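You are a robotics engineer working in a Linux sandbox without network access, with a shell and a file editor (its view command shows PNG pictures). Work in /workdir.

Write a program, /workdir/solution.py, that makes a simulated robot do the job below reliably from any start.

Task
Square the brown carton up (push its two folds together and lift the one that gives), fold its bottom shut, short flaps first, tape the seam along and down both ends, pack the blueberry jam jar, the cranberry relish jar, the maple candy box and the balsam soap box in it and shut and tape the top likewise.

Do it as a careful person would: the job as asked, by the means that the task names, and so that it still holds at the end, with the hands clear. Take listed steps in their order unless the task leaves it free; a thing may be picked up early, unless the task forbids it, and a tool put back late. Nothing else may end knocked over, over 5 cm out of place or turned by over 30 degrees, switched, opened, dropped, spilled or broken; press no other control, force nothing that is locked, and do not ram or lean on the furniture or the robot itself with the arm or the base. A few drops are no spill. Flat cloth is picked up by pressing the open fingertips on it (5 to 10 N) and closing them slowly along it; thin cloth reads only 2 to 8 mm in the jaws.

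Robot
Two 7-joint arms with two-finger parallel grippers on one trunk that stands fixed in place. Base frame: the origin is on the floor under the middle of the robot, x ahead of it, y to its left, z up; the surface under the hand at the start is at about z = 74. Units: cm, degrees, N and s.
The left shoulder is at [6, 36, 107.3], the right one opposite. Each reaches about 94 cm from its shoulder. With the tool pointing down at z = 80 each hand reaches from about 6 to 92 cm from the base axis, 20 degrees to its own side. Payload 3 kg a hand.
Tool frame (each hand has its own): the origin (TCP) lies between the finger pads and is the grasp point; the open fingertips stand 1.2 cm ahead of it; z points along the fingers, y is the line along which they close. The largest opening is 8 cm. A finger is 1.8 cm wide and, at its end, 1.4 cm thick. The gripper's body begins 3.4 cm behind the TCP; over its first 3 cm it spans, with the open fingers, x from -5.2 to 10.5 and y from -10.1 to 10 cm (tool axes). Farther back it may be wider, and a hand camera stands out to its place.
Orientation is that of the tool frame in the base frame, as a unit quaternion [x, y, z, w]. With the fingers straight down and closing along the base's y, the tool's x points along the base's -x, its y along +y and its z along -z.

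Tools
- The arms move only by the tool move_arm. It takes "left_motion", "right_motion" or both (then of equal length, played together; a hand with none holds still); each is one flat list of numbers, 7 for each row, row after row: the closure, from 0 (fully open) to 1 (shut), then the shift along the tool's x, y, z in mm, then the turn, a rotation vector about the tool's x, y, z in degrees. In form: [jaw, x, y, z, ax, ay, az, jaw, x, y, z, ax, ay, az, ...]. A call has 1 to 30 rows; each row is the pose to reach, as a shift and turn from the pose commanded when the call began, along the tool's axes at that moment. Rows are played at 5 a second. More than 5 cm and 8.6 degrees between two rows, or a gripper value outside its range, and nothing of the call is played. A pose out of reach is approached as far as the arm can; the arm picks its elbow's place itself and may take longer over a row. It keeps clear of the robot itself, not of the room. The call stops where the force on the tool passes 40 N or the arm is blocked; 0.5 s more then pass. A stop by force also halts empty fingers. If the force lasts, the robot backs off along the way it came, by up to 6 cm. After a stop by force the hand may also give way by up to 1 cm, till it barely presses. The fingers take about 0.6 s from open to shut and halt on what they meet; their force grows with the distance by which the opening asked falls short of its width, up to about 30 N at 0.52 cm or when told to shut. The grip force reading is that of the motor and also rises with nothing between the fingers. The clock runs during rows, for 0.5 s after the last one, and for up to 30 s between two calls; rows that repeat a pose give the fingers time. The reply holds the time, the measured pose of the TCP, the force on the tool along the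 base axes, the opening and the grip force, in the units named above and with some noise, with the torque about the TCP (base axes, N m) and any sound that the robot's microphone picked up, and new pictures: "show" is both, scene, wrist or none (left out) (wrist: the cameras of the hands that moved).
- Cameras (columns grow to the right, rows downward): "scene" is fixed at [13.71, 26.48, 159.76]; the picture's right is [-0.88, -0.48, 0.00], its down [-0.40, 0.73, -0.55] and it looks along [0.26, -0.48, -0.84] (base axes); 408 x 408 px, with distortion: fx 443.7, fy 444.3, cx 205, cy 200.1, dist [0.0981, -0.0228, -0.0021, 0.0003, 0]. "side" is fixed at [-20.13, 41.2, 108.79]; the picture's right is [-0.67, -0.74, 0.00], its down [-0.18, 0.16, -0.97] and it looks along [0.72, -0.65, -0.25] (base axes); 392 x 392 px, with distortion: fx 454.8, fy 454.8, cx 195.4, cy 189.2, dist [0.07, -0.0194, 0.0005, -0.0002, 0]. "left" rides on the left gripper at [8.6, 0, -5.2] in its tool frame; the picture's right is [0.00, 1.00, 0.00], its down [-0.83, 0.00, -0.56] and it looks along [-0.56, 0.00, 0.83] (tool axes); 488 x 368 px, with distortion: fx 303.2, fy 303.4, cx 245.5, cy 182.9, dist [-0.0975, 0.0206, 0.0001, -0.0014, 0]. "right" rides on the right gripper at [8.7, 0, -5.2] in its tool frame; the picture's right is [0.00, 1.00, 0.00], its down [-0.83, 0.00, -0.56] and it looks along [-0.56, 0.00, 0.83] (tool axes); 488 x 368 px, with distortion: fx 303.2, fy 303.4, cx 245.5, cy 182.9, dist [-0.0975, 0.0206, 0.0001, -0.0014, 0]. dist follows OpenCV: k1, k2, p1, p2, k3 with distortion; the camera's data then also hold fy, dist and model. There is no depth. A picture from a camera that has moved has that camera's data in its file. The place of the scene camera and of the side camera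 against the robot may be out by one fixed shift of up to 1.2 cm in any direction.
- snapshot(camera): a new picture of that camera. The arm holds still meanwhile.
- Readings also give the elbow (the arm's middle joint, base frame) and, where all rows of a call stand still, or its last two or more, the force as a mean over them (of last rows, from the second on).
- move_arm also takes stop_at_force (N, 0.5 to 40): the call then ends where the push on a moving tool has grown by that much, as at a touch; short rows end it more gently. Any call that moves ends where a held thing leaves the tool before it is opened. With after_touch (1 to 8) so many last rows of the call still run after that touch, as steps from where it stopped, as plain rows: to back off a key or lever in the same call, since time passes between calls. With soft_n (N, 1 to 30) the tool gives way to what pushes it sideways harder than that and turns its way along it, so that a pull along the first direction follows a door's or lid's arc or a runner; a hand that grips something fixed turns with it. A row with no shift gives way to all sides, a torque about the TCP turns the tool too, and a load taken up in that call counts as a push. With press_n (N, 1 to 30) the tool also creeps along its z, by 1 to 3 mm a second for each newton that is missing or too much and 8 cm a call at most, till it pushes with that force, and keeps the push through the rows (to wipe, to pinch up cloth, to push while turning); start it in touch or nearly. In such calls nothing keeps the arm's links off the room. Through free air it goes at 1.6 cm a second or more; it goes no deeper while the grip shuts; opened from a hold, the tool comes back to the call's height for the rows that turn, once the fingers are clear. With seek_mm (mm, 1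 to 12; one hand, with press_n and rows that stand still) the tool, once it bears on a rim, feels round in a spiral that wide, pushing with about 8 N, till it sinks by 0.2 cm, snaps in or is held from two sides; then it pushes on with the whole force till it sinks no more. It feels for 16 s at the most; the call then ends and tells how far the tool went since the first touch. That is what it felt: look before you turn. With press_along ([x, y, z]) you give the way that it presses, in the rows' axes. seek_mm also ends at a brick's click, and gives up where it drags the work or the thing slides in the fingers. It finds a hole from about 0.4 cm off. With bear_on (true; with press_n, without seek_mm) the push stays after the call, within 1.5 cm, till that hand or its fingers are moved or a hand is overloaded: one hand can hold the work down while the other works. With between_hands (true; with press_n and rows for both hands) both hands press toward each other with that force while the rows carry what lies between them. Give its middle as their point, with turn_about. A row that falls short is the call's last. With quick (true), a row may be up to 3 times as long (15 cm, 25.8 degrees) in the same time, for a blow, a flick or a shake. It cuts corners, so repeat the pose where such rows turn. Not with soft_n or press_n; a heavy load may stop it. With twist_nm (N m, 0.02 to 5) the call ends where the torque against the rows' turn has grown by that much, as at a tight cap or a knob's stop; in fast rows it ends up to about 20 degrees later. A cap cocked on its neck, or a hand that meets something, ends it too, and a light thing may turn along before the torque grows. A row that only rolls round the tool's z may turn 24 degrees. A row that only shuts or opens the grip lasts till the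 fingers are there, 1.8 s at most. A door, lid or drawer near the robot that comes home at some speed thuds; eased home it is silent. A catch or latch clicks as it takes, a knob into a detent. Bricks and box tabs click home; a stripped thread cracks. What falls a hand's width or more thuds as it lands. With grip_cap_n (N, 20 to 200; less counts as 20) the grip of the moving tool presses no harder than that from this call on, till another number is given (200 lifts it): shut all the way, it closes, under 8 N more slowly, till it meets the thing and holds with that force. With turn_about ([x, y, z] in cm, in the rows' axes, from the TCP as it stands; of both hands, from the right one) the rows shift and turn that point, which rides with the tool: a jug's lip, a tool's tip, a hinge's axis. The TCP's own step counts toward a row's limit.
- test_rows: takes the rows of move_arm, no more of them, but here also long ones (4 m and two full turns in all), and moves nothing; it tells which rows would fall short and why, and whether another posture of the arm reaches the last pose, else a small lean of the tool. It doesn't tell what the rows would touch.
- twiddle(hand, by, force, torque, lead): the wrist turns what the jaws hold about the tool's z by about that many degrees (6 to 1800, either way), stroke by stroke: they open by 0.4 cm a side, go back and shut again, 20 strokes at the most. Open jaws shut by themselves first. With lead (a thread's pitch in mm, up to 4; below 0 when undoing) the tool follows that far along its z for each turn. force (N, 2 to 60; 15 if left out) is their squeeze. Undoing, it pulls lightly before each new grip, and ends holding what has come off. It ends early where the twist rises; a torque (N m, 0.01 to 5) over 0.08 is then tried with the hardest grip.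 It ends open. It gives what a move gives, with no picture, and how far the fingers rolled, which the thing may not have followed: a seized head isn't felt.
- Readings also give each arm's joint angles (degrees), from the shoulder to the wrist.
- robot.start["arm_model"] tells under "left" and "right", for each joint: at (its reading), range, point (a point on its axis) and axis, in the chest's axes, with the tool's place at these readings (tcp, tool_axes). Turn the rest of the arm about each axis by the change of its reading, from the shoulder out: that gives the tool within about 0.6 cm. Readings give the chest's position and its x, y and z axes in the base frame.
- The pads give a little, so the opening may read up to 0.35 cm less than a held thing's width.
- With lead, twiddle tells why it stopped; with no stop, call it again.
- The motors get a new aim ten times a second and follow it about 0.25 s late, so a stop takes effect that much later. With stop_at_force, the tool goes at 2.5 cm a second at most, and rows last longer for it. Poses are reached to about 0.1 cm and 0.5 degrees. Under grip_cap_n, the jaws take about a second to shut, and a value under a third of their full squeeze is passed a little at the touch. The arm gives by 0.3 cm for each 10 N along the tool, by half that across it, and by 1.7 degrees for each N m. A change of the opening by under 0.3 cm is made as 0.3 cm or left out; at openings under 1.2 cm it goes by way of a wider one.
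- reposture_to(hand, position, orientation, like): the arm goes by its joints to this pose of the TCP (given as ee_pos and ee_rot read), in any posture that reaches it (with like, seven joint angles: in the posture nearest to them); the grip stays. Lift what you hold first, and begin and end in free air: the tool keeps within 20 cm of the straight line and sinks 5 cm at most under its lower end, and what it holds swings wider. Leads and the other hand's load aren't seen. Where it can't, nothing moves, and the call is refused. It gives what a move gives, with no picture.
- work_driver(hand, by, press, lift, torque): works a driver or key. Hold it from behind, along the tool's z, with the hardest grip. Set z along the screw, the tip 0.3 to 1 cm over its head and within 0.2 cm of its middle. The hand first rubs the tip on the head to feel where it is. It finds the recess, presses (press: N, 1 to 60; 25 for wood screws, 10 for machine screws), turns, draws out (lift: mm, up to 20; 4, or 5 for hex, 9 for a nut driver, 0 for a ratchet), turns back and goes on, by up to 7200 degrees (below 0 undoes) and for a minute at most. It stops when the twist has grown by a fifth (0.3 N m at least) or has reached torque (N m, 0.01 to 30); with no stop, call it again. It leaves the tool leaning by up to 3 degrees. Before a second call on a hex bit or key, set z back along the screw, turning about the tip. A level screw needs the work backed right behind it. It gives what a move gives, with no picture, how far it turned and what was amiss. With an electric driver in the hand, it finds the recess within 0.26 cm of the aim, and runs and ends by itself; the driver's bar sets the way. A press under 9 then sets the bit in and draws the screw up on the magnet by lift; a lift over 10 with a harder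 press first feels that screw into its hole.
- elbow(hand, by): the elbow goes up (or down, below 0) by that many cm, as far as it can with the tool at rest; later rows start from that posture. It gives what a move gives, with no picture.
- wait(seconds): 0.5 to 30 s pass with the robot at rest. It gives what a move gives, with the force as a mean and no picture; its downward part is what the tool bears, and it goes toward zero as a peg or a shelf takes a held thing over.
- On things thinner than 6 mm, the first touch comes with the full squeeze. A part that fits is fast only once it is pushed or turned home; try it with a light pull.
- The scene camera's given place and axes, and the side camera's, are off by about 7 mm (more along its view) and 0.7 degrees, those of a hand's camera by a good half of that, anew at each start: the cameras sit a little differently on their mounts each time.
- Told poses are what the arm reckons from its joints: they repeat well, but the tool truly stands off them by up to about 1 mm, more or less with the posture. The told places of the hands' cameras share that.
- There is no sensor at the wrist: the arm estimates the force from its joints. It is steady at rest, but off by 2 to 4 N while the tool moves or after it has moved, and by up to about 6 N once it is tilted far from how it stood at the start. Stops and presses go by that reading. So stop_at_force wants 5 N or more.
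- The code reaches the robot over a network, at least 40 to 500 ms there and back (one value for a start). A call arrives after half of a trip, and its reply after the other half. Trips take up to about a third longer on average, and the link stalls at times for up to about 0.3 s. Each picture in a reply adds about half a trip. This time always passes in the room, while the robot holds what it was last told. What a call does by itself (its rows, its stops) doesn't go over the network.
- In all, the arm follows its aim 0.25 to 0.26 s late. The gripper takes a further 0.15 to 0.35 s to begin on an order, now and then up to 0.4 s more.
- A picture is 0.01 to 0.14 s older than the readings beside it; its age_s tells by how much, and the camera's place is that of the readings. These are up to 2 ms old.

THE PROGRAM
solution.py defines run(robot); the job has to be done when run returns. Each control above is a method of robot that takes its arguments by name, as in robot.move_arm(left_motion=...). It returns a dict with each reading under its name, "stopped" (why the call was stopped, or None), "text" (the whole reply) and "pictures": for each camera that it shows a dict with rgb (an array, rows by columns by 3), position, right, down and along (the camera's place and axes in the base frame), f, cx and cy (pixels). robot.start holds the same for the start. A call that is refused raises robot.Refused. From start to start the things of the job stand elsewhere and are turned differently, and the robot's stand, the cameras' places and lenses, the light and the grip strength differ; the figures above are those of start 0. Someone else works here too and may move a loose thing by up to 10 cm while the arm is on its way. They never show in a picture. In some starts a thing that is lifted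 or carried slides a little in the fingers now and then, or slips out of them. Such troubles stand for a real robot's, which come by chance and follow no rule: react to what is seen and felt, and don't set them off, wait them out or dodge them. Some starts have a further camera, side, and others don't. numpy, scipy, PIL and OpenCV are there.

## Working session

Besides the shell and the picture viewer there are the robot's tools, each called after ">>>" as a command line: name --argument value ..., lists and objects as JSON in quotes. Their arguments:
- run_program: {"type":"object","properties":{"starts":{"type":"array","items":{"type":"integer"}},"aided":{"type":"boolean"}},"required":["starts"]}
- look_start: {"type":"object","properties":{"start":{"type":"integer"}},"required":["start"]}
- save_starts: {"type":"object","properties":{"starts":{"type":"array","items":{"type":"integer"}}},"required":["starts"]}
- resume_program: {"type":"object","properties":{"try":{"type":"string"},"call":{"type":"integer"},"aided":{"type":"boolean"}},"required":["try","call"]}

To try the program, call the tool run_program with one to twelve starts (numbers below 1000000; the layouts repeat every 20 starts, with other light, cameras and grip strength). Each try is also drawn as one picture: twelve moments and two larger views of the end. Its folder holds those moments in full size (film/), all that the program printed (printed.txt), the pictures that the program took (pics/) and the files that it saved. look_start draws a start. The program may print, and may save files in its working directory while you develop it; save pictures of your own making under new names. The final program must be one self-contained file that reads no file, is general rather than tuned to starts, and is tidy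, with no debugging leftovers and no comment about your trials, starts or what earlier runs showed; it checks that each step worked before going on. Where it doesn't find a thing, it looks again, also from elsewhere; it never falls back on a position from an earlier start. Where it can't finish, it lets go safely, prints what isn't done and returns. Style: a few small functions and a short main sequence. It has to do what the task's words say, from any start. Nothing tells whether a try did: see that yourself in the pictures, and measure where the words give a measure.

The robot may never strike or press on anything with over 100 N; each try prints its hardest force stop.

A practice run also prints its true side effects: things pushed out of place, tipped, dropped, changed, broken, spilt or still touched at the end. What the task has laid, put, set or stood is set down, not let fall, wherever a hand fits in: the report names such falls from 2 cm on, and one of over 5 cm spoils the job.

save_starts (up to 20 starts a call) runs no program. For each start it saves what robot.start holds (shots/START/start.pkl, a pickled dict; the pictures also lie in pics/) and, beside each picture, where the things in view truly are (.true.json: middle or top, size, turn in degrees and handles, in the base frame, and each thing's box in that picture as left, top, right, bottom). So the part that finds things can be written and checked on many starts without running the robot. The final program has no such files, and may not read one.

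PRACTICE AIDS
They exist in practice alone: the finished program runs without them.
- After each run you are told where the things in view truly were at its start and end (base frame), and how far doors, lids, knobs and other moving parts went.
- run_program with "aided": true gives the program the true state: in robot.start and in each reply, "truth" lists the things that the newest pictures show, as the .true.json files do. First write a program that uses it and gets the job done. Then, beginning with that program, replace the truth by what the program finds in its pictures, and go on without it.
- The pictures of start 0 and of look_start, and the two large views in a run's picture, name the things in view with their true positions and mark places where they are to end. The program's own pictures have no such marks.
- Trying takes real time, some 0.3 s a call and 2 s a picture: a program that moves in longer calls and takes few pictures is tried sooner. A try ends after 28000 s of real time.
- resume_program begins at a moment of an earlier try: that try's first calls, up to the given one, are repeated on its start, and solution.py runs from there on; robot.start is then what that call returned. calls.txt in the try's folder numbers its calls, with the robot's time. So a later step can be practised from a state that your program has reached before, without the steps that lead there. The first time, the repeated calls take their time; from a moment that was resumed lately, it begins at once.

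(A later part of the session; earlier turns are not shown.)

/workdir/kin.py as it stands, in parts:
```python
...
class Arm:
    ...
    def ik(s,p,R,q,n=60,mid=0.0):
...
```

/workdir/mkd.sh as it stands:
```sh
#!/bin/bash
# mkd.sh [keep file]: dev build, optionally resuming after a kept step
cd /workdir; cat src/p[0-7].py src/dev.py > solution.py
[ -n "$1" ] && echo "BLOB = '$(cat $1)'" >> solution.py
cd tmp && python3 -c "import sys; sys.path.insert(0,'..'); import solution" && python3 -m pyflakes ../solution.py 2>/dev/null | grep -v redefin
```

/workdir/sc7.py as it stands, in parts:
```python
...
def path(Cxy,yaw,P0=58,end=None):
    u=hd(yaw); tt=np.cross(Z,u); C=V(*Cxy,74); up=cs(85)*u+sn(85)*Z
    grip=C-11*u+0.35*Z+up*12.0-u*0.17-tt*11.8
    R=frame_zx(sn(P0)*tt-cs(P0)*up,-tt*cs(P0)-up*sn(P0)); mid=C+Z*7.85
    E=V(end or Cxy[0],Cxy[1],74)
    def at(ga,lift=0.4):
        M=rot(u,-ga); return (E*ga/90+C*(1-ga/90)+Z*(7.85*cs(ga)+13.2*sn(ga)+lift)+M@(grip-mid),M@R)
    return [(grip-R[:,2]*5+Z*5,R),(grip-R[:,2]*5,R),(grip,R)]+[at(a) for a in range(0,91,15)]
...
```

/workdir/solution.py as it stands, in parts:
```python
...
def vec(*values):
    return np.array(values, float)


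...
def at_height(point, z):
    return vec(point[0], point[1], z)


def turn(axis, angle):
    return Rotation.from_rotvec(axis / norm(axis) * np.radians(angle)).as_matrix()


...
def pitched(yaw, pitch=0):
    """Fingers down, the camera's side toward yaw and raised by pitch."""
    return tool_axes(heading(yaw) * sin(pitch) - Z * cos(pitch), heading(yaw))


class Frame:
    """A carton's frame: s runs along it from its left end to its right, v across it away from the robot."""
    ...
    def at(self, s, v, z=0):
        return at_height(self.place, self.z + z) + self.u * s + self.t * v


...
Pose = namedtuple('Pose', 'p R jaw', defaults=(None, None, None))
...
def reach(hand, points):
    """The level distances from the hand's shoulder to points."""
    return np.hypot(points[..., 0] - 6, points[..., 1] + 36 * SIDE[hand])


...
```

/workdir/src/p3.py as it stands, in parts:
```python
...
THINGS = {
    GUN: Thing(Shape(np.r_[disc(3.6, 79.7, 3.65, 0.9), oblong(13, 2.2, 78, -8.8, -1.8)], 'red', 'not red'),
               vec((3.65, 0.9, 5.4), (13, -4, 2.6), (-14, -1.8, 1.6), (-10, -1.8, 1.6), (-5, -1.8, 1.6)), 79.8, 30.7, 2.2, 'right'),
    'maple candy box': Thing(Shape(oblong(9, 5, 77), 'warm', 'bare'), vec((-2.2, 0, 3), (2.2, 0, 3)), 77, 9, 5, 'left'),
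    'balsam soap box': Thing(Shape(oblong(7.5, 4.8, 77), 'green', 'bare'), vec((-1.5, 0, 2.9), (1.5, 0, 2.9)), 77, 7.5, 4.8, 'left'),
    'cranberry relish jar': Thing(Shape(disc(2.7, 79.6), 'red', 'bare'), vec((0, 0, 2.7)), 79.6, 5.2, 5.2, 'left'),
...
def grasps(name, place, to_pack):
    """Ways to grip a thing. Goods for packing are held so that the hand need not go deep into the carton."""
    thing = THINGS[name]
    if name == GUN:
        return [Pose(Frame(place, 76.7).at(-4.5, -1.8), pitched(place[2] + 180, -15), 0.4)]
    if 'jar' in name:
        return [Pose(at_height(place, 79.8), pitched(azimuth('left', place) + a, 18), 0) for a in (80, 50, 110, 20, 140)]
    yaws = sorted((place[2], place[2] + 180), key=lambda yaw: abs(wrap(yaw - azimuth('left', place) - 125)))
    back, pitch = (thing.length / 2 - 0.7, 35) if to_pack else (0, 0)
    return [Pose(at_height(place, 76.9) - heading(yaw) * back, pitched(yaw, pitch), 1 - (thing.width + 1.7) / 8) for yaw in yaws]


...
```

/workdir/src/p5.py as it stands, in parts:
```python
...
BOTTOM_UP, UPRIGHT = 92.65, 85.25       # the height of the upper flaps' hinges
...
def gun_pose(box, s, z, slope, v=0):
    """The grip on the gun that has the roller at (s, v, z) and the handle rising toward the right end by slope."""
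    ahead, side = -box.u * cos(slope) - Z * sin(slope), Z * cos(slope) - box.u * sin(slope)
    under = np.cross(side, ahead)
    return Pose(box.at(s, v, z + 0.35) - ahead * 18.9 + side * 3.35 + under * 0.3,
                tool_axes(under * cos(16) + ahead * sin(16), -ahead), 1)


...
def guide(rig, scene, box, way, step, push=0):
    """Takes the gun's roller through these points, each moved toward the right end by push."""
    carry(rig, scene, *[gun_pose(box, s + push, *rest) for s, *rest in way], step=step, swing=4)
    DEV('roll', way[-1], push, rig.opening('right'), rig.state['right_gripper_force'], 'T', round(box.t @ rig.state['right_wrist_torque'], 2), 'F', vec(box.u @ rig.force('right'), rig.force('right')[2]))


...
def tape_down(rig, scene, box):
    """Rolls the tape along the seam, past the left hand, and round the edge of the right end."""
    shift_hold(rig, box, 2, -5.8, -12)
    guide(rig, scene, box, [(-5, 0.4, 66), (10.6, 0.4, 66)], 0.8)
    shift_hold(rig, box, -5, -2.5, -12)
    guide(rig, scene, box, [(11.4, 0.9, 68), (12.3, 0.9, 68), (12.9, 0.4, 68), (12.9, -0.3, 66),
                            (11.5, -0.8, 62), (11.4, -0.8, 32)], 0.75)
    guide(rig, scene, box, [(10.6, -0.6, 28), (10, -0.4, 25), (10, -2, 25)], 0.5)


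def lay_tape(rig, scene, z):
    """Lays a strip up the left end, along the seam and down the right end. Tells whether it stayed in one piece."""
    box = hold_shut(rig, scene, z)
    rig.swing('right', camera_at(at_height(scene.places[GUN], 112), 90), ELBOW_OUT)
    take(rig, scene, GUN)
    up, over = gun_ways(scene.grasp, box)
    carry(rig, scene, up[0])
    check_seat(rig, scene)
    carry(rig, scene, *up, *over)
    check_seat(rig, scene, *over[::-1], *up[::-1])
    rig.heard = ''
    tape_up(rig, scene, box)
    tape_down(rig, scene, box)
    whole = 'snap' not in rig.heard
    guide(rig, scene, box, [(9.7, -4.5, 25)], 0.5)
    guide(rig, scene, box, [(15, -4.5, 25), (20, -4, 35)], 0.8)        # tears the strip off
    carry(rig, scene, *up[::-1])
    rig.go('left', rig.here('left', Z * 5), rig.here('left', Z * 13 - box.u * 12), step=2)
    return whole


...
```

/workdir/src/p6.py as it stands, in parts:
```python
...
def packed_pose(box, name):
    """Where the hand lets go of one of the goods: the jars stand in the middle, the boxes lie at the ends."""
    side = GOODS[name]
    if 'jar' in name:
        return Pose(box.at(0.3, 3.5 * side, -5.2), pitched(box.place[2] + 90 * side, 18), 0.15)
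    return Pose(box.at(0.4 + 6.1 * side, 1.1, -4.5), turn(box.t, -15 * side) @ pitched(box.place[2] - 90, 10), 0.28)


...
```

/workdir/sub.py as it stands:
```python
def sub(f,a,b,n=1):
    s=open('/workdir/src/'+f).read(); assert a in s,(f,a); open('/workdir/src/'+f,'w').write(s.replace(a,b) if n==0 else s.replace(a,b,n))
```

```bash
cd /workdir; python3 - <<'E'
from sub import sub
sub('p6.py','''    return Pose(box.at(0.4 + 6.1 * side, 1.1, -4.5), turn(box.t, -15 * side) @ pitched(box.place[2] - 90, 10), 0.28)''',
'''    R = turn(box.t, -15 * side) @ pitched(box.place[2] - 90, 10)
    return Pose(box.at(0.3 + 6.2 * side, THINGS[name].length / 2 - 3.6, -4.5), R, 0.28)''')
sub('p3.py','at_height(place, 79.8), pitched(azimuth','at_height(place, 78.7), pitched(azimuth')
sub('p5.py','''                            (11.5, -0.8, 62), (11.4, -0.8, 32)], 0.75)
    guide(rig, scene, box, [(10.6, -0.6, 28), (10, -0.4, 25), (10, -2, 25)], 0.5)''','''                            (11.5, -0.8, 62), (11.4, -0.8, 32)], 0.75)
    guide(rig, scene, box, [(11.2, -0.5, 20), (10.5, 0.2, 15), (10.4, -1.5, 15)], 0.5)''')
sub('p5.py','''[(9.7, -4.5, 25)], 0.5)
    guide(rig, scene, box, [(15, -4.5, 25),''','''[(10.2, -4, 15)], 0.5)
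    guide(rig, scene, box, [(13, -4.5, 20), (15, -4.5, 25),''')
E
cat > tmp/r7.py <<'E'
import sys; sys.path.insert(0,'..')
from kin import AR
from solution import *
np.set_printoptions(precision=0,suppress=True,linewidth=200)
print(AR['right'].rng.T)
for pl,z in [((42.5,-25,-105),BOTTOM_UP),((42.3,-24,-111),UPRIGHT),((47.5,-30,-112),BOTTOM_UP),((47.5,-25,-117),UPRIGHT)]:
    b=Frame(vec(*pl,0),z); q=vec(7,79,40,40,22,130,90)
    for a in [(-11.85,-5,117),(-10,1,90),(-10,1,70),(0,0,66),(12,0,66),(11.4,-1,45),(11.4,-1,32),(10,-4,25),(10.4,-4,15),(13,-4.5,20),(15,-4.5,25),(20,-4,35)]:
        g=gun_pose(b,*a); q,e=AR['right'].ik(g.p,g.R,q,80)
        if a[2]<40: print(pl,a,q,round(e,1),round(float(reach('right',g.p))))
E
./mkf.sh >/dev/null 2>&1; cd tmp; python3 r7.py
```

```text
[[-164.  -99. -164.    6. -164.  -33. -209.]
 [ 164.   99.  164.  174.  164.  179.  119.]]
(42.5, -25, -105) (11.4, -1, 32) [-74.  26.  51. 113.  -0. 131. -40.] 0.0 33
(42.5, -25, -105) (10, -4, 25) [-73.  33.  49. 114.  -3. 127. -43.] 0.0 33
(42.5, -25, -105) (10.4, -4, 15) [-75.  40.  49. 112.  -6. 127. -51.] 0.0 33
(42.5, -25, -105) (13, -4.5, 20) [-75.  38.  48. 111.  -8. 128. -49.] 0.0 33
(42.5, -25, -105) (15, -4.5, 25) [-75.  35.  47. 111.  -8. 129. -47.] 0.0 34
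(42.5, -25, -105) (20, -4, 35) [-76.  30.  46. 109. -11. 132. -43.] 0.0 35
(42.3, -24, -111) (11.4, -1, 32) [-74.  27.  46. 123.   1. 118. -39.] 0.0 29
(42.3, -24, -111) (10, -4, 25) [-73.  36.  44. 122.  -2. 114. -43.] 0.0 29
(42.3, -24, -111) (10.4, -4, 15) [-75.  43.  43. 119.  -6. 115. -51.] 0.0 30
(42.3, -24, -111) (13, -4.5, 20) [-75.  40.  42. 119.  -7. 116. -49.] 0.0 30
(42.3, -24, -111) (15, -4.5, 25) [-75.  37.  41. 120.  -7. 117. -46.] 0.0 30
(42.3, -24, -111) (20, -4, 35) [-76.  30.  41. 119.  -9. 119. -42.] 0.0 31
(47.5, -30, -112) (11.4, -1, 32) [-77.  33.  51. 105.   1. 133. -33.] 0.0 36
(47.5, -30, -112) (10, -4, 25) [-77.  40.  50. 106.  -2. 129. -38.] 0.0 36
(47.5, -30, -112) (10.4, -4, 15) [-78.  46.  49. 104.  -5. 130. -46.] 0.0 37
(47.5, -30, -112) (13, -4.5, 20) [-79.  44.  49. 103.  -7. 131. -44.] 0.0 37
(47.5, -30, -112) (15, -4.5, 25) [-79.  41.  48. 102.  -7. 132. -42.] 0.0 37
(47.5, -30, -112) (20, -4, 35) [-79.  37.  47. 100. -10. 135. -38.] 0.0 38
(47.5, -25, -117) (11.4, -1, 32) [-75.  31.  46. 120.   5. 117. -34.] 0.0 32
(47.5, -25, -117) (10, -4, 25) [-74.  39.  45. 119.   2. 113. -39.] 0.0 32
(47.5, -25, -117) (10.4, -4, 15) [-76.  45.  43. 116.  -2. 114. -47.] 0.0 32
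(47.5, -25, -117) (13, -4.5, 20) [-76.  42.  43. 116.  -3. 115. -45.] 0.0 32
(47.5, -25, -117) (15, -4.5, 25) [-76.  39.  42. 117.  -3. 116. -42.] 0.0 32
(47.5, -25, -117) (20, -4, 35) [-77.  33.  41. 117.  -4. 119. -38.] 0.0 32
```

```bash
cd /workdir; ./mkd.sh
```

```text
(no output)
```

>>> run_program --starts '[446,120,422,445]' --aided true

```text
start 446: the program ran to its end; ended at 1180 s after 521 calls; force stops 0; side effects: none; picture: runs/104_start446/film.png
truly, at the start (base frame, cm): brown carton middle [61.3, -20.5, 74.2], turned -106.0 degrees; blueberry jam jar middle [73.5, 4.1, 76.8], turned 84.0 degrees; brown carton inside top [56.5, -19.1, 81.8], turned -106.0 degrees; cranberry relish jar middle [73.7, 14.0, 76.8], turned -109.0 degrees; maple candy box middle [60.0, 3.6, 75.5], turned 170.0 degrees; balsam soap box middle [55.7, 18.1, 75.5], turned 60.0 degrees; brown carton back wall middle [57.3, -34.9, 75.1], turned to 178.0 degrees (shut 90.0, open 0.0); brown carton back bottom flap middle [48.2, -32.3, 75.1], turned to 0.0 degrees (shut 90.0, open 0.0); brown carton back top flap middle [66.3, -37.4, 75.1], turned to 0.0 degrees (shut 90.0, open 0.0); brown carton right top flap middle [65.0, -40.7, 74.4], turned to -0.0 degrees (shut 90.0, open 0.0); brown carton left wall middle [62.3, -17.1, 74.8], turned to 2.0 degrees (shut 90.0, open 0.0); brown carton front bottom flap middle [52.3, -17.9, 74.2], turned to 0.0 degrees (shut 90.0, open 0.0); red tape gun middle [65.5, -55.4, 76.9], turned 10.0 degrees; brown carton front top flap middle [70.4, -23.0, 74.2], turned to 0.0 degrees (shut 90.0, open 0.0); brown carton left bottom flap middle [53.6, -14.6, 74.8], turned to 0.0 degrees (shut 90.0, open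 0.0); brown carton left top flap middle [70.9, -19.5, 74.8], turned to 0.0 degrees (shut 90.0, open 0.0)
truly, at the end (base frame, cm): brown carton middle [53.9, -28.8, 79.7], turned -117.0 degrees; blueberry jam jar middle [43.8, -23.6, 77.1], turned -180.0 degrees; brown carton inside top [47.1, -25.3, 74.8], turned -117.0 degrees; cranberry relish jar middle [50.1, -26.6, 77.1], turned 163.0 degrees; maple candy box middle [42.0, -30.5, 76.2], turned 160.0 degrees; balsam soap box middle [48.6, -18.2, 76.2], turned 149.0 degrees; brown carton right top flap middle [44.0, -31.7, 84.8], turned to 91.8 degrees (shut 90.0, open 0.0); brown carton right wall middle [42.2, -35.0, 79.7], turned to 92.3 degrees (shut 90.0, open 0.0); brown carton front top flap middle [50.5, -27.0, 85.3], turned to 90.3 degrees (shut 90.0, open 0.0); red tape gun middle [67.2, -55.4, 76.9], turned 8.0 degrees; brown carton back top flap middle [43.9, -23.0, 85.3], turned to 90.5 degrees (shut 90.0, open 0.0)
truly, parts that move: brown carton back wall turns from 90 (shut) to 0 (open) degrees: 178 at the start, 45 to 178 on the way, 87.7 at the end; brown carton back bottom flap turns from 90 (shut) to 0 (open) degrees: 0 at the start, 0 to 90.4 on the way, 90 at the end; brown carton back top flap turns from 90 (shut) to 0 (open) degrees: 0 at the start, -162.8 to 90.5 on the way, 90.5 at the end; brown carton right top flap turns from 90 (shut) to 0 (open) degrees: -0 at the start, -160.8 to 153.8 on the way, 91.8 at the end; brown carton left wall turns from 90 (shut) to 0 (open) degrees: 2 at the start, 2 to 135 on the way, 92.3 at the end; brown carton front bottom flap turns from 90 (shut) to 0 (open) degrees: 0 at the start, 0 to 90.5 on the way, 90 at the end; brown carton front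 top flap turns from 90 (shut) to 0 (open) degrees: 0 at the start, -160.3 to 90.4 on the way, 90.3 at the end; brown carton left bottom flap turns from 90 (shut) to 0 (open) degrees: 0 at the start, -0.6 to 155.5 on the way, 89.7 at the end
the tape gun slipped; it is taken up again
DONE

start 120: the program ran to its end; ended at 981 s after 386 calls; force stops 0; side effects: none; picture: runs/104_start120/film.png
truly, at the start (base frame, cm): brown carton middle [43.0, -19.0, 74.2], turned -90.0 degrees; blueberry jam jar middle [52.2, -3.2, 76.8], turned -174.0 degrees; brown carton inside top [38.0, -19.0, 81.8], turned -90.0 degrees; cranberry relish jar middle [48.5, 9.6, 76.8], turned 71.0 degrees; maple candy box middle [40.1, 0.4, 75.5], turned -177.0 degrees; balsam soap box middle [35.4, 9.4, 75.5], turned -167.0 degrees; brown carton back wall middle [43.0, -34.0, 75.1], turned to 178.0 degrees (shut 90.0, open 0.0); brown carton back top flap middle [52.4, -34.0, 75.1], turned to 0.0 degrees (shut 90.0, open 0.0); brown carton right wall middle [43.0, -37.5, 74.4], turned to 2.0 degrees (shut 90.0, open 0.0); brown carton right top flap middle [52.0, -37.5, 74.4], turned to -0.0 degrees (shut 90.0, open 0.0); brown carton back bottom flap middle [33.6, -34.0, 75.1], turned to 0.0 degrees (shut 90.0, open 0.0); brown carton right bottom flap middle [34.0, -37.5, 74.4], turned to -0.0 degrees (shut 90.0, open 0.0); brown carton front top flap middle [52.4, -19.0, 74.2], turned to 0.0 degrees (shut 90.0, open 0.0); brown carton left wall middle [43.0, -15.5, 74.8], turned to 2.0 degrees (shut 90.0, open 0.0); brown carton left top flap middle [52.0, -15.5, 74.8], turned to 0.0 degrees (shut 90.0, open 0.0); brown carton front bottom flap middle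 [33.6, -19.0, 74.2], turned to 0.0 degrees (shut 90.0, open 0.0)
truly, at the end (base frame, cm): brown carton middle [49.6, -27.7, 79.7], turned -111.0 degrees; blueberry jam jar middle [39.4, -23.2, 77.1], turned -74.0 degrees; brown carton inside top [42.5, -24.9, 74.8], turned -111.0 degrees; cranberry relish jar middle [45.7, -26.0, 77.1], turned -3.0 degrees; maple candy box middle [38.3, -30.6, 76.2], turned 164.0 degrees; balsam soap box middle [43.4, -17.6, 76.2], turned -30.0 degrees; red tape gun middle [45.4, -59.8, 76.9], turned 10.0 degrees; brown carton right top flap middle [40.0, -31.5, 84.5], turned to 95.6 degrees (shut 90.0, open 0.0); brown carton right wall middle [38.5, -35.0, 79.7], turned to 92.2 degrees (shut 90.0, open 0.0); brown carton front top flap middle [46.1, -26.3, 85.3], turned to 90.4 degrees (shut 90.0, open 0.0); brown carton back top flap middle [39.1, -22.9, 85.3], turned to 90.5 degrees (shut 90.0, open 0.0); brown carton right bottom flap middle [40.0, -31.5, 74.5], turned to 89.7 degrees (shut 90.0, open 0.0)
truly, parts that move: brown carton back wall turns from 90 (shut) to 0 (open) degrees: 178 at the start, 45 to 178 on the way, 87.8 at the end; brown carton back top flap turns from 90 (shut) to 0 (open) degrees: 0 at the start, -165 to 90.5 on the way, 90.5 at the end; brown carton right wall turns from 90 (shut) to 0 (open) degrees: 2 at the start, 2 to 135 on the way, 92.2 at the end; brown carton right top flap turns from 90 (shut) to 0 (open) degrees: -0 at the start, -161.7 to 158.6 on the way, 95.6 at the end; brown carton back bottom flap turns from 90 (shut) to 0 (open) degrees: 0 at the start, 0 to 90.5 on the way, 90 at the end; brown carton right bottom flap turns from 90 (shut) to 0 (open) degrees: -0 at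 the start, -0 to 153.5 on the way, 89.7 at the end; brown carton front top flap turns from 90 (shut) to 0 (open) degrees: 0 at the start, -153.4 to 90.5 on the way, 90.4 at the end; brown carton left wall turns from 90 (shut) to 0 (open) degrees: 2 at the start, 2 to 135 on the way, 92.2 at the end
DONE

start 422: the program ran to its end; ended at 900 s after 400 calls; force stops 0; side effects: none; picture: runs/104_start422/film.png
truly, at the start (base frame, cm): brown carton middle [39.1, -18.5, 74.2], turned -86.0 degrees; blueberry jam jar middle [52.7, 1.0, 76.8], turned -85.0 degrees; brown carton inside top [34.1, -18.9, 81.8], turned -86.0 degrees; cranberry relish jar middle [53.7, 10.1, 76.8], turned -114.0 degrees; maple candy box middle [37.0, 1.6, 75.5], turned -63.0 degrees; balsam soap box middle [38.6, 13.9, 75.5], turned 29.0 degrees; brown carton back top flap middle [49.6, -32.7, 75.1], turned to 0.0 degrees (shut 90.0, open 0.0); brown carton back wall middle [40.3, -33.4, 75.1], turned to 178.0 degrees (shut 90.0, open 0.0); brown carton right top flap middle [49.5, -36.2, 74.4], turned to -0.0 degrees (shut 90.0, open 0.0); brown carton front top flap middle [48.5, -17.7, 74.2], turned to 0.0 degrees (shut 90.0, open 0.0); brown carton left top flap middle [47.8, -14.3, 74.8], turned to 0.0 degrees (shut 90.0, open 0.0); brown carton left wall middle [38.8, -15.0, 74.8], turned to 2.0 degrees (shut 90.0, open 0.0); brown carton back bottom flap middle [30.9, -34.1, 75.1], turned to 0.0 degrees (shut 90.0, open 0.0); brown carton front bottom flap middle [29.7, -19.2, 74.2], turned to 0.0 degrees (shut 90.0, open 0.0); brown carton left bottom flap middle [29.9, -15.7, 74.8], turned to 0.0 degrees (shut 90.0, open 0.0); red tape gun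 middle [43.6, -54.6, 76.9], turned 22.0 degrees
truly, at the end (base frame, cm): brown carton middle [49.6, -27.5, 79.7], turned -111.0 degrees; blueberry jam jar middle [39.2, -23.1, 77.1], turned 23.0 degrees; brown carton inside top [42.4, -24.7, 74.8], turned -111.0 degrees; cranberry relish jar middle [46.0, -26.1, 77.1], turned 169.0 degrees; maple candy box middle [38.3, -30.5, 76.2], turned -16.0 degrees; balsam soap box middle [43.6, -17.6, 76.2], turned 153.0 degrees; red tape gun middle [43.6, -54.6, 76.9], turned 22.0 degrees; brown carton right top flap middle [40.0, -31.3, 84.8], turned to 91.8 degrees (shut 90.0, open 0.0); brown carton right wall middle [38.4, -34.8, 79.7], turned to 92.2 degrees (shut 90.0, open 0.0); brown carton front top flap middle [46.0, -26.1, 85.3], turned to 90.3 degrees (shut 90.0, open 0.0); brown carton back top flap middle [39.1, -22.7, 85.3], turned to 90.5 degrees (shut 90.0, open 0.0)
truly, parts that move: brown carton back top flap turns from 90 (shut) to 0 (open) degrees: 0 at the start, -162.5 to 90.5 on the way, 90.5 at the end; brown carton back wall turns from 90 (shut) to 0 (open) degrees: 178 at the start, 45 to 178 on the way, 87.8 at the end; brown carton right top flap turns from 90 (shut) to 0 (open) degrees: -0 at the start, -163.5 to 152.9 on the way, 91.8 at the end; brown carton front top flap turns from 90 (shut) to 0 (open) degrees: 0 at the start, -156.2 to 90.4 on the way, 90.3 at the end; brown carton left top flap turns from 90 (shut) to 0 (open) degrees: 0 at the start, -160.6 to 158.9 on the way, 96.1 at the end; brown carton left wall turns from 90 (shut) to 0 (open) degrees: 2 at the start, 2 to 135 on the way, 92.2 at the end; brown carton back bottom flap turns from 90 (shut) to 0 (open) degrees: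 0 at the start, 0 to 90.5 on the way, 90 at the end; brown carton front bottom flap turns from 90 (shut) to 0 (open) degrees: 0 at the start, 0 to 90.4 on the way, 90 at the end
DONE

start 445: the program ran to its end; ended at 895 s after 367 calls; force stops 0; side effects: none; picture: runs/104_start445/film.png
truly, at the start (base frame, cm): brown carton middle [44.5, -11.2, 74.2], turned -97.0 degrees; blueberry jam jar middle [49.2, 14.5, 76.8], turned 161.0 degrees; brown carton inside top [39.5, -10.6, 81.8], turned -97.0 degrees; cranberry relish jar middle [54.5, 26.2, 76.8], turned -32.0 degrees; maple candy box middle [31.3, 10.1, 75.5], turned 90.0 degrees; balsam soap box middle [37.1, 24.2, 75.5], turned 124.0 degrees; carton leaflet middle [74.6, -16.4, 87.3], turned -97.0 degrees; brown carton back top flap middle [52.0, -27.2, 75.1], turned to 0.0 degrees (shut 90.0, open 0.0); brown carton front top flap middle [53.8, -12.3, 74.2], turned to 0.0 degrees (shut 90.0, open 0.0); brown carton left top flap middle [53.8, -8.8, 74.8], turned to 0.0 degrees (shut 90.0, open 0.0); brown carton right top flap middle [51.2, -30.6, 74.4], turned to -0.0 degrees (shut 90.0, open 0.0); brown carton back wall middle [42.7, -26.1, 75.1], turned to 178.0 degrees (shut 90.0, open 0.0); brown carton left wall middle [44.9, -7.7, 74.8], turned to 2.0 degrees (shut 90.0, open 0.0); brown carton right wall middle [42.3, -29.6, 74.4], turned to 2.0 degrees (shut 90.0, open 0.0); brown carton back bottom flap middle [33.4, -25.0, 75.1], turned to 0.0 degrees (shut 90.0, open 0.0); brown carton front bottom flap middle [35.1, -10.1, 74.2], turned to 0.0 degrees (shut 90.0, open 0.0)
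truly, at the end (base frame, cm): brown carton middle [49.7, -27.1, 79.7], turned -109.0 degrees; blueberry jam jar middle [38.8, -23.2, 77.1], turned -92.0 degrees; brown carton inside top [42.4, -24.6, 74.8], turned -109.0 degrees; cranberry relish jar middle [45.6, -25.4, 77.1], turned -123.0 degrees; maple candy box middle [38.2, -30.4, 76.2], turned 166.0 degrees; balsam soap box middle [43.2, -17.4, 76.2], turned 156.0 degrees; red tape gun middle [42.1, -50.1, 76.9], turned 8.0 degrees; brown carton right top flap middle [40.2, -31.3, 84.9], turned to 90.9 degrees (shut 90.0, open 0.0); brown carton right wall middle [38.8, -34.8, 79.7], turned to 92.3 degrees (shut 90.0, open 0.0); brown carton front top flap middle [46.1, -25.9, 85.3], turned to 90.3 degrees (shut 90.0, open 0.0); brown carton back top flap middle [39.0, -22.7, 85.3], turned to 90.4 degrees (shut 90.0, open 0.0); brown carton right bottom flap middle [40.2, -31.3, 74.5], turned to 89.7 degrees (shut 90.0, open 0.0)
truly, parts that move: brown carton back top flap turns from 90 (shut) to 0 (open) degrees: 0 at the start, -162.8 to 90.4 on the way, 90.4 at the end; brown carton front top flap turns from 90 (shut) to 0 (open) degrees: 0 at the start, -160.6 to 90.4 on the way, 90.3 at the end; brown carton left top flap turns from 90 (shut) to 0 (open) degrees: 0 at the start, -160.8 to 155.8 on the way, 92.8 at the end; brown carton right top flap turns from 90 (shut) to 0 (open) degrees: -0 at the start, -162.8 to 154.6 on the way, 90.9 at the end; brown carton back wall turns from 90 (shut) to 0 (open) degrees: 178 at the start, 45 to 178 on the way, 87.7 at the end; brown carton left wall turns from 90 (shut) to 0 (open) degrees: 2 at the start, 2 to 135 on the way, 92.3 at the end; brown carton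 right wall turns from 90 (shut) to 0 (open) degrees: 2 at the start, 2 to 135 on the way, 92.3 at the end; brown carton back bottom flap turns from 90 (shut) to 0 (open) degrees: 0 at the start, 0 to 90.4 on the way, 90 at the end
DONE
```

```bash
cd /workdir; for s in 446 120 422 445; do echo == $s; grep -v "~" runs/104_start$s/log.txt | grep -A6 "roll (11.4, -0.8" | grep -v "^--" | sed -e 's/move_arm in ..guide., .carry..//; s/    roll //' | tr '\n' '|' | sed -e 's/(11.4, -0.8/\n&/g' | cut -c1-330; echo; grep "took.*jar\|lim \|stopped\|leant" runs/104_start$s/log.txt | cut -c1-150; done; cd tmp; python3 g4.py ../runs/104_start*
```

```text
== 446

(11.4, -0.8, 32) 0 2.34 19.7 T -1.0 F [ 0.3 -1.5]|  !170  heard: rip, rip|(10.4, -1.5, 15) 0 2.59 20.2 T -1.42 F [4.61 0.3 ]|(10.2, -4, 15) 0 2.62 20.1 T -1.4 F [ 4.06 -0.5 ]|  !172  heard: snap|(20, -4, 35) 0 2.62 20.1 T -0.86 F [-0.59 -1.9 ]|  !173 move_arm in ['lay_tape', 'carry'] stopped in row 30 (right hand): the held thin
(11.4, -0.8, 32) 0 2.37 19.6 T -0.66 F [-0.02 -2.5 ]|  !236  heard: rip|(10.4, -1.5, 15) 0 2.59 20.0 T -1.17 F [ 4.78 -2.7 ]|(10.2, -4, 15) 0 2.62 20.4 T -1.27 F [ 4.79 -1.9 ]|  !238  heard: snap|(20, -4, 35) 0 2.62 20.2 T -0.71 F [-0.38 -3.5 ]|#251 locate [  47.03  -29.35 -119.08    0.  ] 0.66 babo=90 bawa=88 frbo=90 lebo=94 ri
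(11.4, -0.8, 32) 0 2.37 20.1 T -0.97 F [-1.27 -0.9 ]|  !309  heard: rip|(10.4, -1.5, 15) 0 2.62 19.2 T -1.38 F [ 3.05 -1.1 ]|(10.2, -4, 15) 0 2.66 20.1 T -1.4 F [ 4.86 -1.4 ]|  !311  heard: snap|(20, -4, 35) 0 2.69 20.1 T -0.79 F [ 0.19 -3.7 ]|#323 locate [  47.32  -29.46 -118.92    0.  ] 0.67 babo=90 bawa=88 frbo=90 lebo=94 rib
(11.4, -0.8, 32) 0 2.37 20.1 T -0.78 F [-0.18 -1.7 ]|  !497  heard: rip|(10.4, -1.5, 15) 0 2.59 19.8 T -1.54 F [ 4.29 -1.8 ]|  !498  heard: snap, rip|(10.2, -4, 15) 0 2.62 20.0 T -1.38 F [ 5.32 -0.8 ]|  !499  heard: snap|(20, -4, 35) 0 2.62 20.5 T -0.87 F [-0.23 -2.  ]|

  !173 move_arm in ['lay_tape', 'carry'] stopped in row 30 (right hand): the held thing left the tool
      lim 234 left j7=116 hold_down
      lim 254 right j7=115 look
      lim 306 left j7=116 hold_down
      lim 307 left j7=116 hold_down
#373 took blueberry jam jar [  73.61    3.98 -363.21] ([73.6, 4.0, 78.8], 84.0, 0) o 5.12
#392 took cranberry relish jar [73.75 13.93 32.64] ([73.6, 14.0, 78.8], -109.0, 0) o 5.12
      lim 489 left j7=119 shift_hold
      lim 490 left j7=118 hold_down
      lim 491 left j7=118 hold_down
      lim 513 right j7=116 look
== 120

(11.4, -0.8, 32) 0 2.31 21.5 T -0.37 F [ 2.44 -2.9 ]|  !174  heard: rip, rip|(10.4, -1.5, 15) 0 2.52 21.2 T -0.86 F [5.87 0.4 ]|(10.2, -4, 15) 0 2.55 21.2 T -1.02 F [ 6.73 -0.2 ]|  !176  heard: snap|(20, -4, 35) 0 2.55 20.7 T -0.41 F [ 0.4 -1.5]|#188 locate [  42.25  -24.96 -106.59    0.  ] 1.0 babo=90 bawa=88 frbo=90 lebo=96 ri
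(11.4, -0.8, 32) 0 2.31 21.1 T -0.43 F [ 2.77 -1.7 ]|  !363  heard: rip|(10.4, -1.5, 15) 0 2.47 20.7 T -0.96 F [ 7.68 -1.9 ]|  !364  heard: rip, snap, rip|(10.2, -4, 15) 0 2.5 20.7 T -0.93 F [ 7.65 -0.8 ]|  !365  heard: snap|(20, -4, 35) 0 2.5 20.8 T -0.45 F [ 0.24 -3.5 ]|

#34 took cranberry relish jar [ 48.54   9.55 160.73] ([48.5, 9.6, 78.8], 71.0, 0) o 5.15
#58 took blueberry jam jar [52.25 -3.28 -3.7 ] ([52.2, -3.2, 78.8], -174.0, 0) o 5.15
      lim 167 left j7=116 hold_down
      lim 168 left j7=117 hold_down
      lim 170 left j7=116 shift_hold
      lim 171 left j7=119 hold_down
      lim 172 left j7=118 hold_down
#238 took blueberry jam jar [60.06 16.05 91.79] ([60.0, 16.1, 78.8], -174.0, 0) o 5.15
#257 took cranberry relish jar [ 49.96  13.   362.71] ([49.8, 13.1, 78.8], 71.0, 0) o 5.15
      lim 328 left j7=115 fold_long
      lim 334 left j7=116 hold_down
      lim 335 left j7=116 hold_down
      lim 355 left j7=118 shift_hold
      lim 356 left j7=119 hold_down
      lim 357 left j7=119 hold_down
      lim 359 left j7=118 shift_hold
      lim 360 left j7=119 hold_down
      lim 361 left j7=119 hold_down
== 422

(11.4, -0.8, 32) 0 2.24 42.1 T -0.78 F [-2.23 -4.3 ]|  !190  heard: rip|(10.4, -1.5, 15) 0 2.24 41.3 T -1.16 F [ 4.51 -2.8 ]|  !191  heard: rip|(10.2, -4, 15) 0 2.24 42.1 T -0.73 F [ 4.63 -0.4 ]|  !192  heard: snap|(20, -4, 35) 0 2.2 42.1 T -0.35 F [-2.9 -5.2]|
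(11.4, -0.8, 32) 0 2.26 41.5 T -0.82 F [ 0.12 -3.6 ]|  !377  heard: rip|(10.4, -1.5, 15) 0 2.38 42.6 T -1.41 F [10.69 -2.7 ]|  !378  heard: rip, snap, rip|(10.2, -4, 15) 0 2.42 42.6 T -1.27 F [ 8.31 -2.6 ]|(20, -4, 35) 0 2.21 41.9 T -0.35 F [-3.84 -5.5 ]|  !380 move_arm in ['lay_tape', 'carry'] heard: snap|

#50 took cranberry relish jar [ 53.69  10.12 417.53] ([53.7, 10.1, 78.8], -114.0, 0) o 5.15
#74 took blueberry jam jar [  52.67    0.93 -242.61] ([52.7, 0.9, 78.8], -85.0, 0) o 5.15
      lim 183 left j7=116 hold_down
      lim 184 left j7=116 hold_down
      lim 187 left j7=119 hold_down
      lim 188 left j7=119 hold_down
#254 took blueberry jam jar [  60.04    3.94 -396.3 ] ([60.1, 4.0, 78.8], -85.0, 0) o 5.12
#273 took cranberry relish jar [ 54.08  12.94 648.99] ([54.2, 13.0, 78.8], -115.0, 0) o 5.11
      lim 342 left j7=115 fold_long
      lim 369 left j7=119 shift_hold
      lim 370 left j7=119 hold_down
      lim 371 left j7=119 hold_down
      lim 373 left j7=118 shift_hold
      lim 374 left j7=119 hold_down
      lim 375 left j7=119 hold_down
== 445

(11.4, -0.8, 32) 0 2.29 26.1 T -0.77 F [-3.82 -2.4 ]|  !150  heard: rip, rip|(10.4, -1.5, 15) 0 2.48 26.0 T -1.34 F [4.41 0.6 ]|(10.2, -4, 15) 0 2.52 25.9 T -1.45 F [3.92 1.4 ]|  !152  heard: snap|(20, -4, 35) 0 2.52 25.8 T -0.57 F [-4.16 -3.4 ]|#164 locate [  42.22  -25.05 -106.07    0.  ] 1.0 babo=90 bawa=88 frbo=90 lebo=93 ri
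(11.4, -0.8, 32) 0 2.33 26.2 T -0.64 F [-4.82 -1.4 ]|  !344  heard: rip, rip|(10.4, -1.5, 15) 0 2.48 26.0 T -1.5 F [3.29 1.2 ]|  !345  heard: snap, rip|(10.2, -4, 15) 0 2.52 25.9 T -1.45 F [ 3.06 -0.4 ]|  !346  heard: snap|(20, -4, 35) 0 2.52 26.2 T -0.75 F [-6.45 -4.9 ]|

      lim 143 left j7=116 hold_down
      lim 144 left j7=116 hold_down
      lim 147 left j7=119 hold_down
      lim 148 left j7=118 hold_down
#214 took blueberry jam jar [49.27 14.56 60.69] ([49.1, 14.6, 78.7], 161.0, 0) o 5.14
#240 took cranberry relish jar [ 62.64  28.22 338.11] ([62.5, 28.0, 78.8], -32.0, 0) o 5.14
      lim 309 left j7=116 fold_long
      lim 313 left j7=116 fold_long
      lim 315 left j7=117 hold_down
      lim 316 left j7=117 hold_down
      lim 336 left j7=118 shift_hold
      lim 337 left j7=119 hold_down
      lim 338 left j7=119 hold_down
      lim 340 left j7=117 shift_hold
      lim 341 left j7=119 hold_down
      lim 342 left j7=119 hold_down
```

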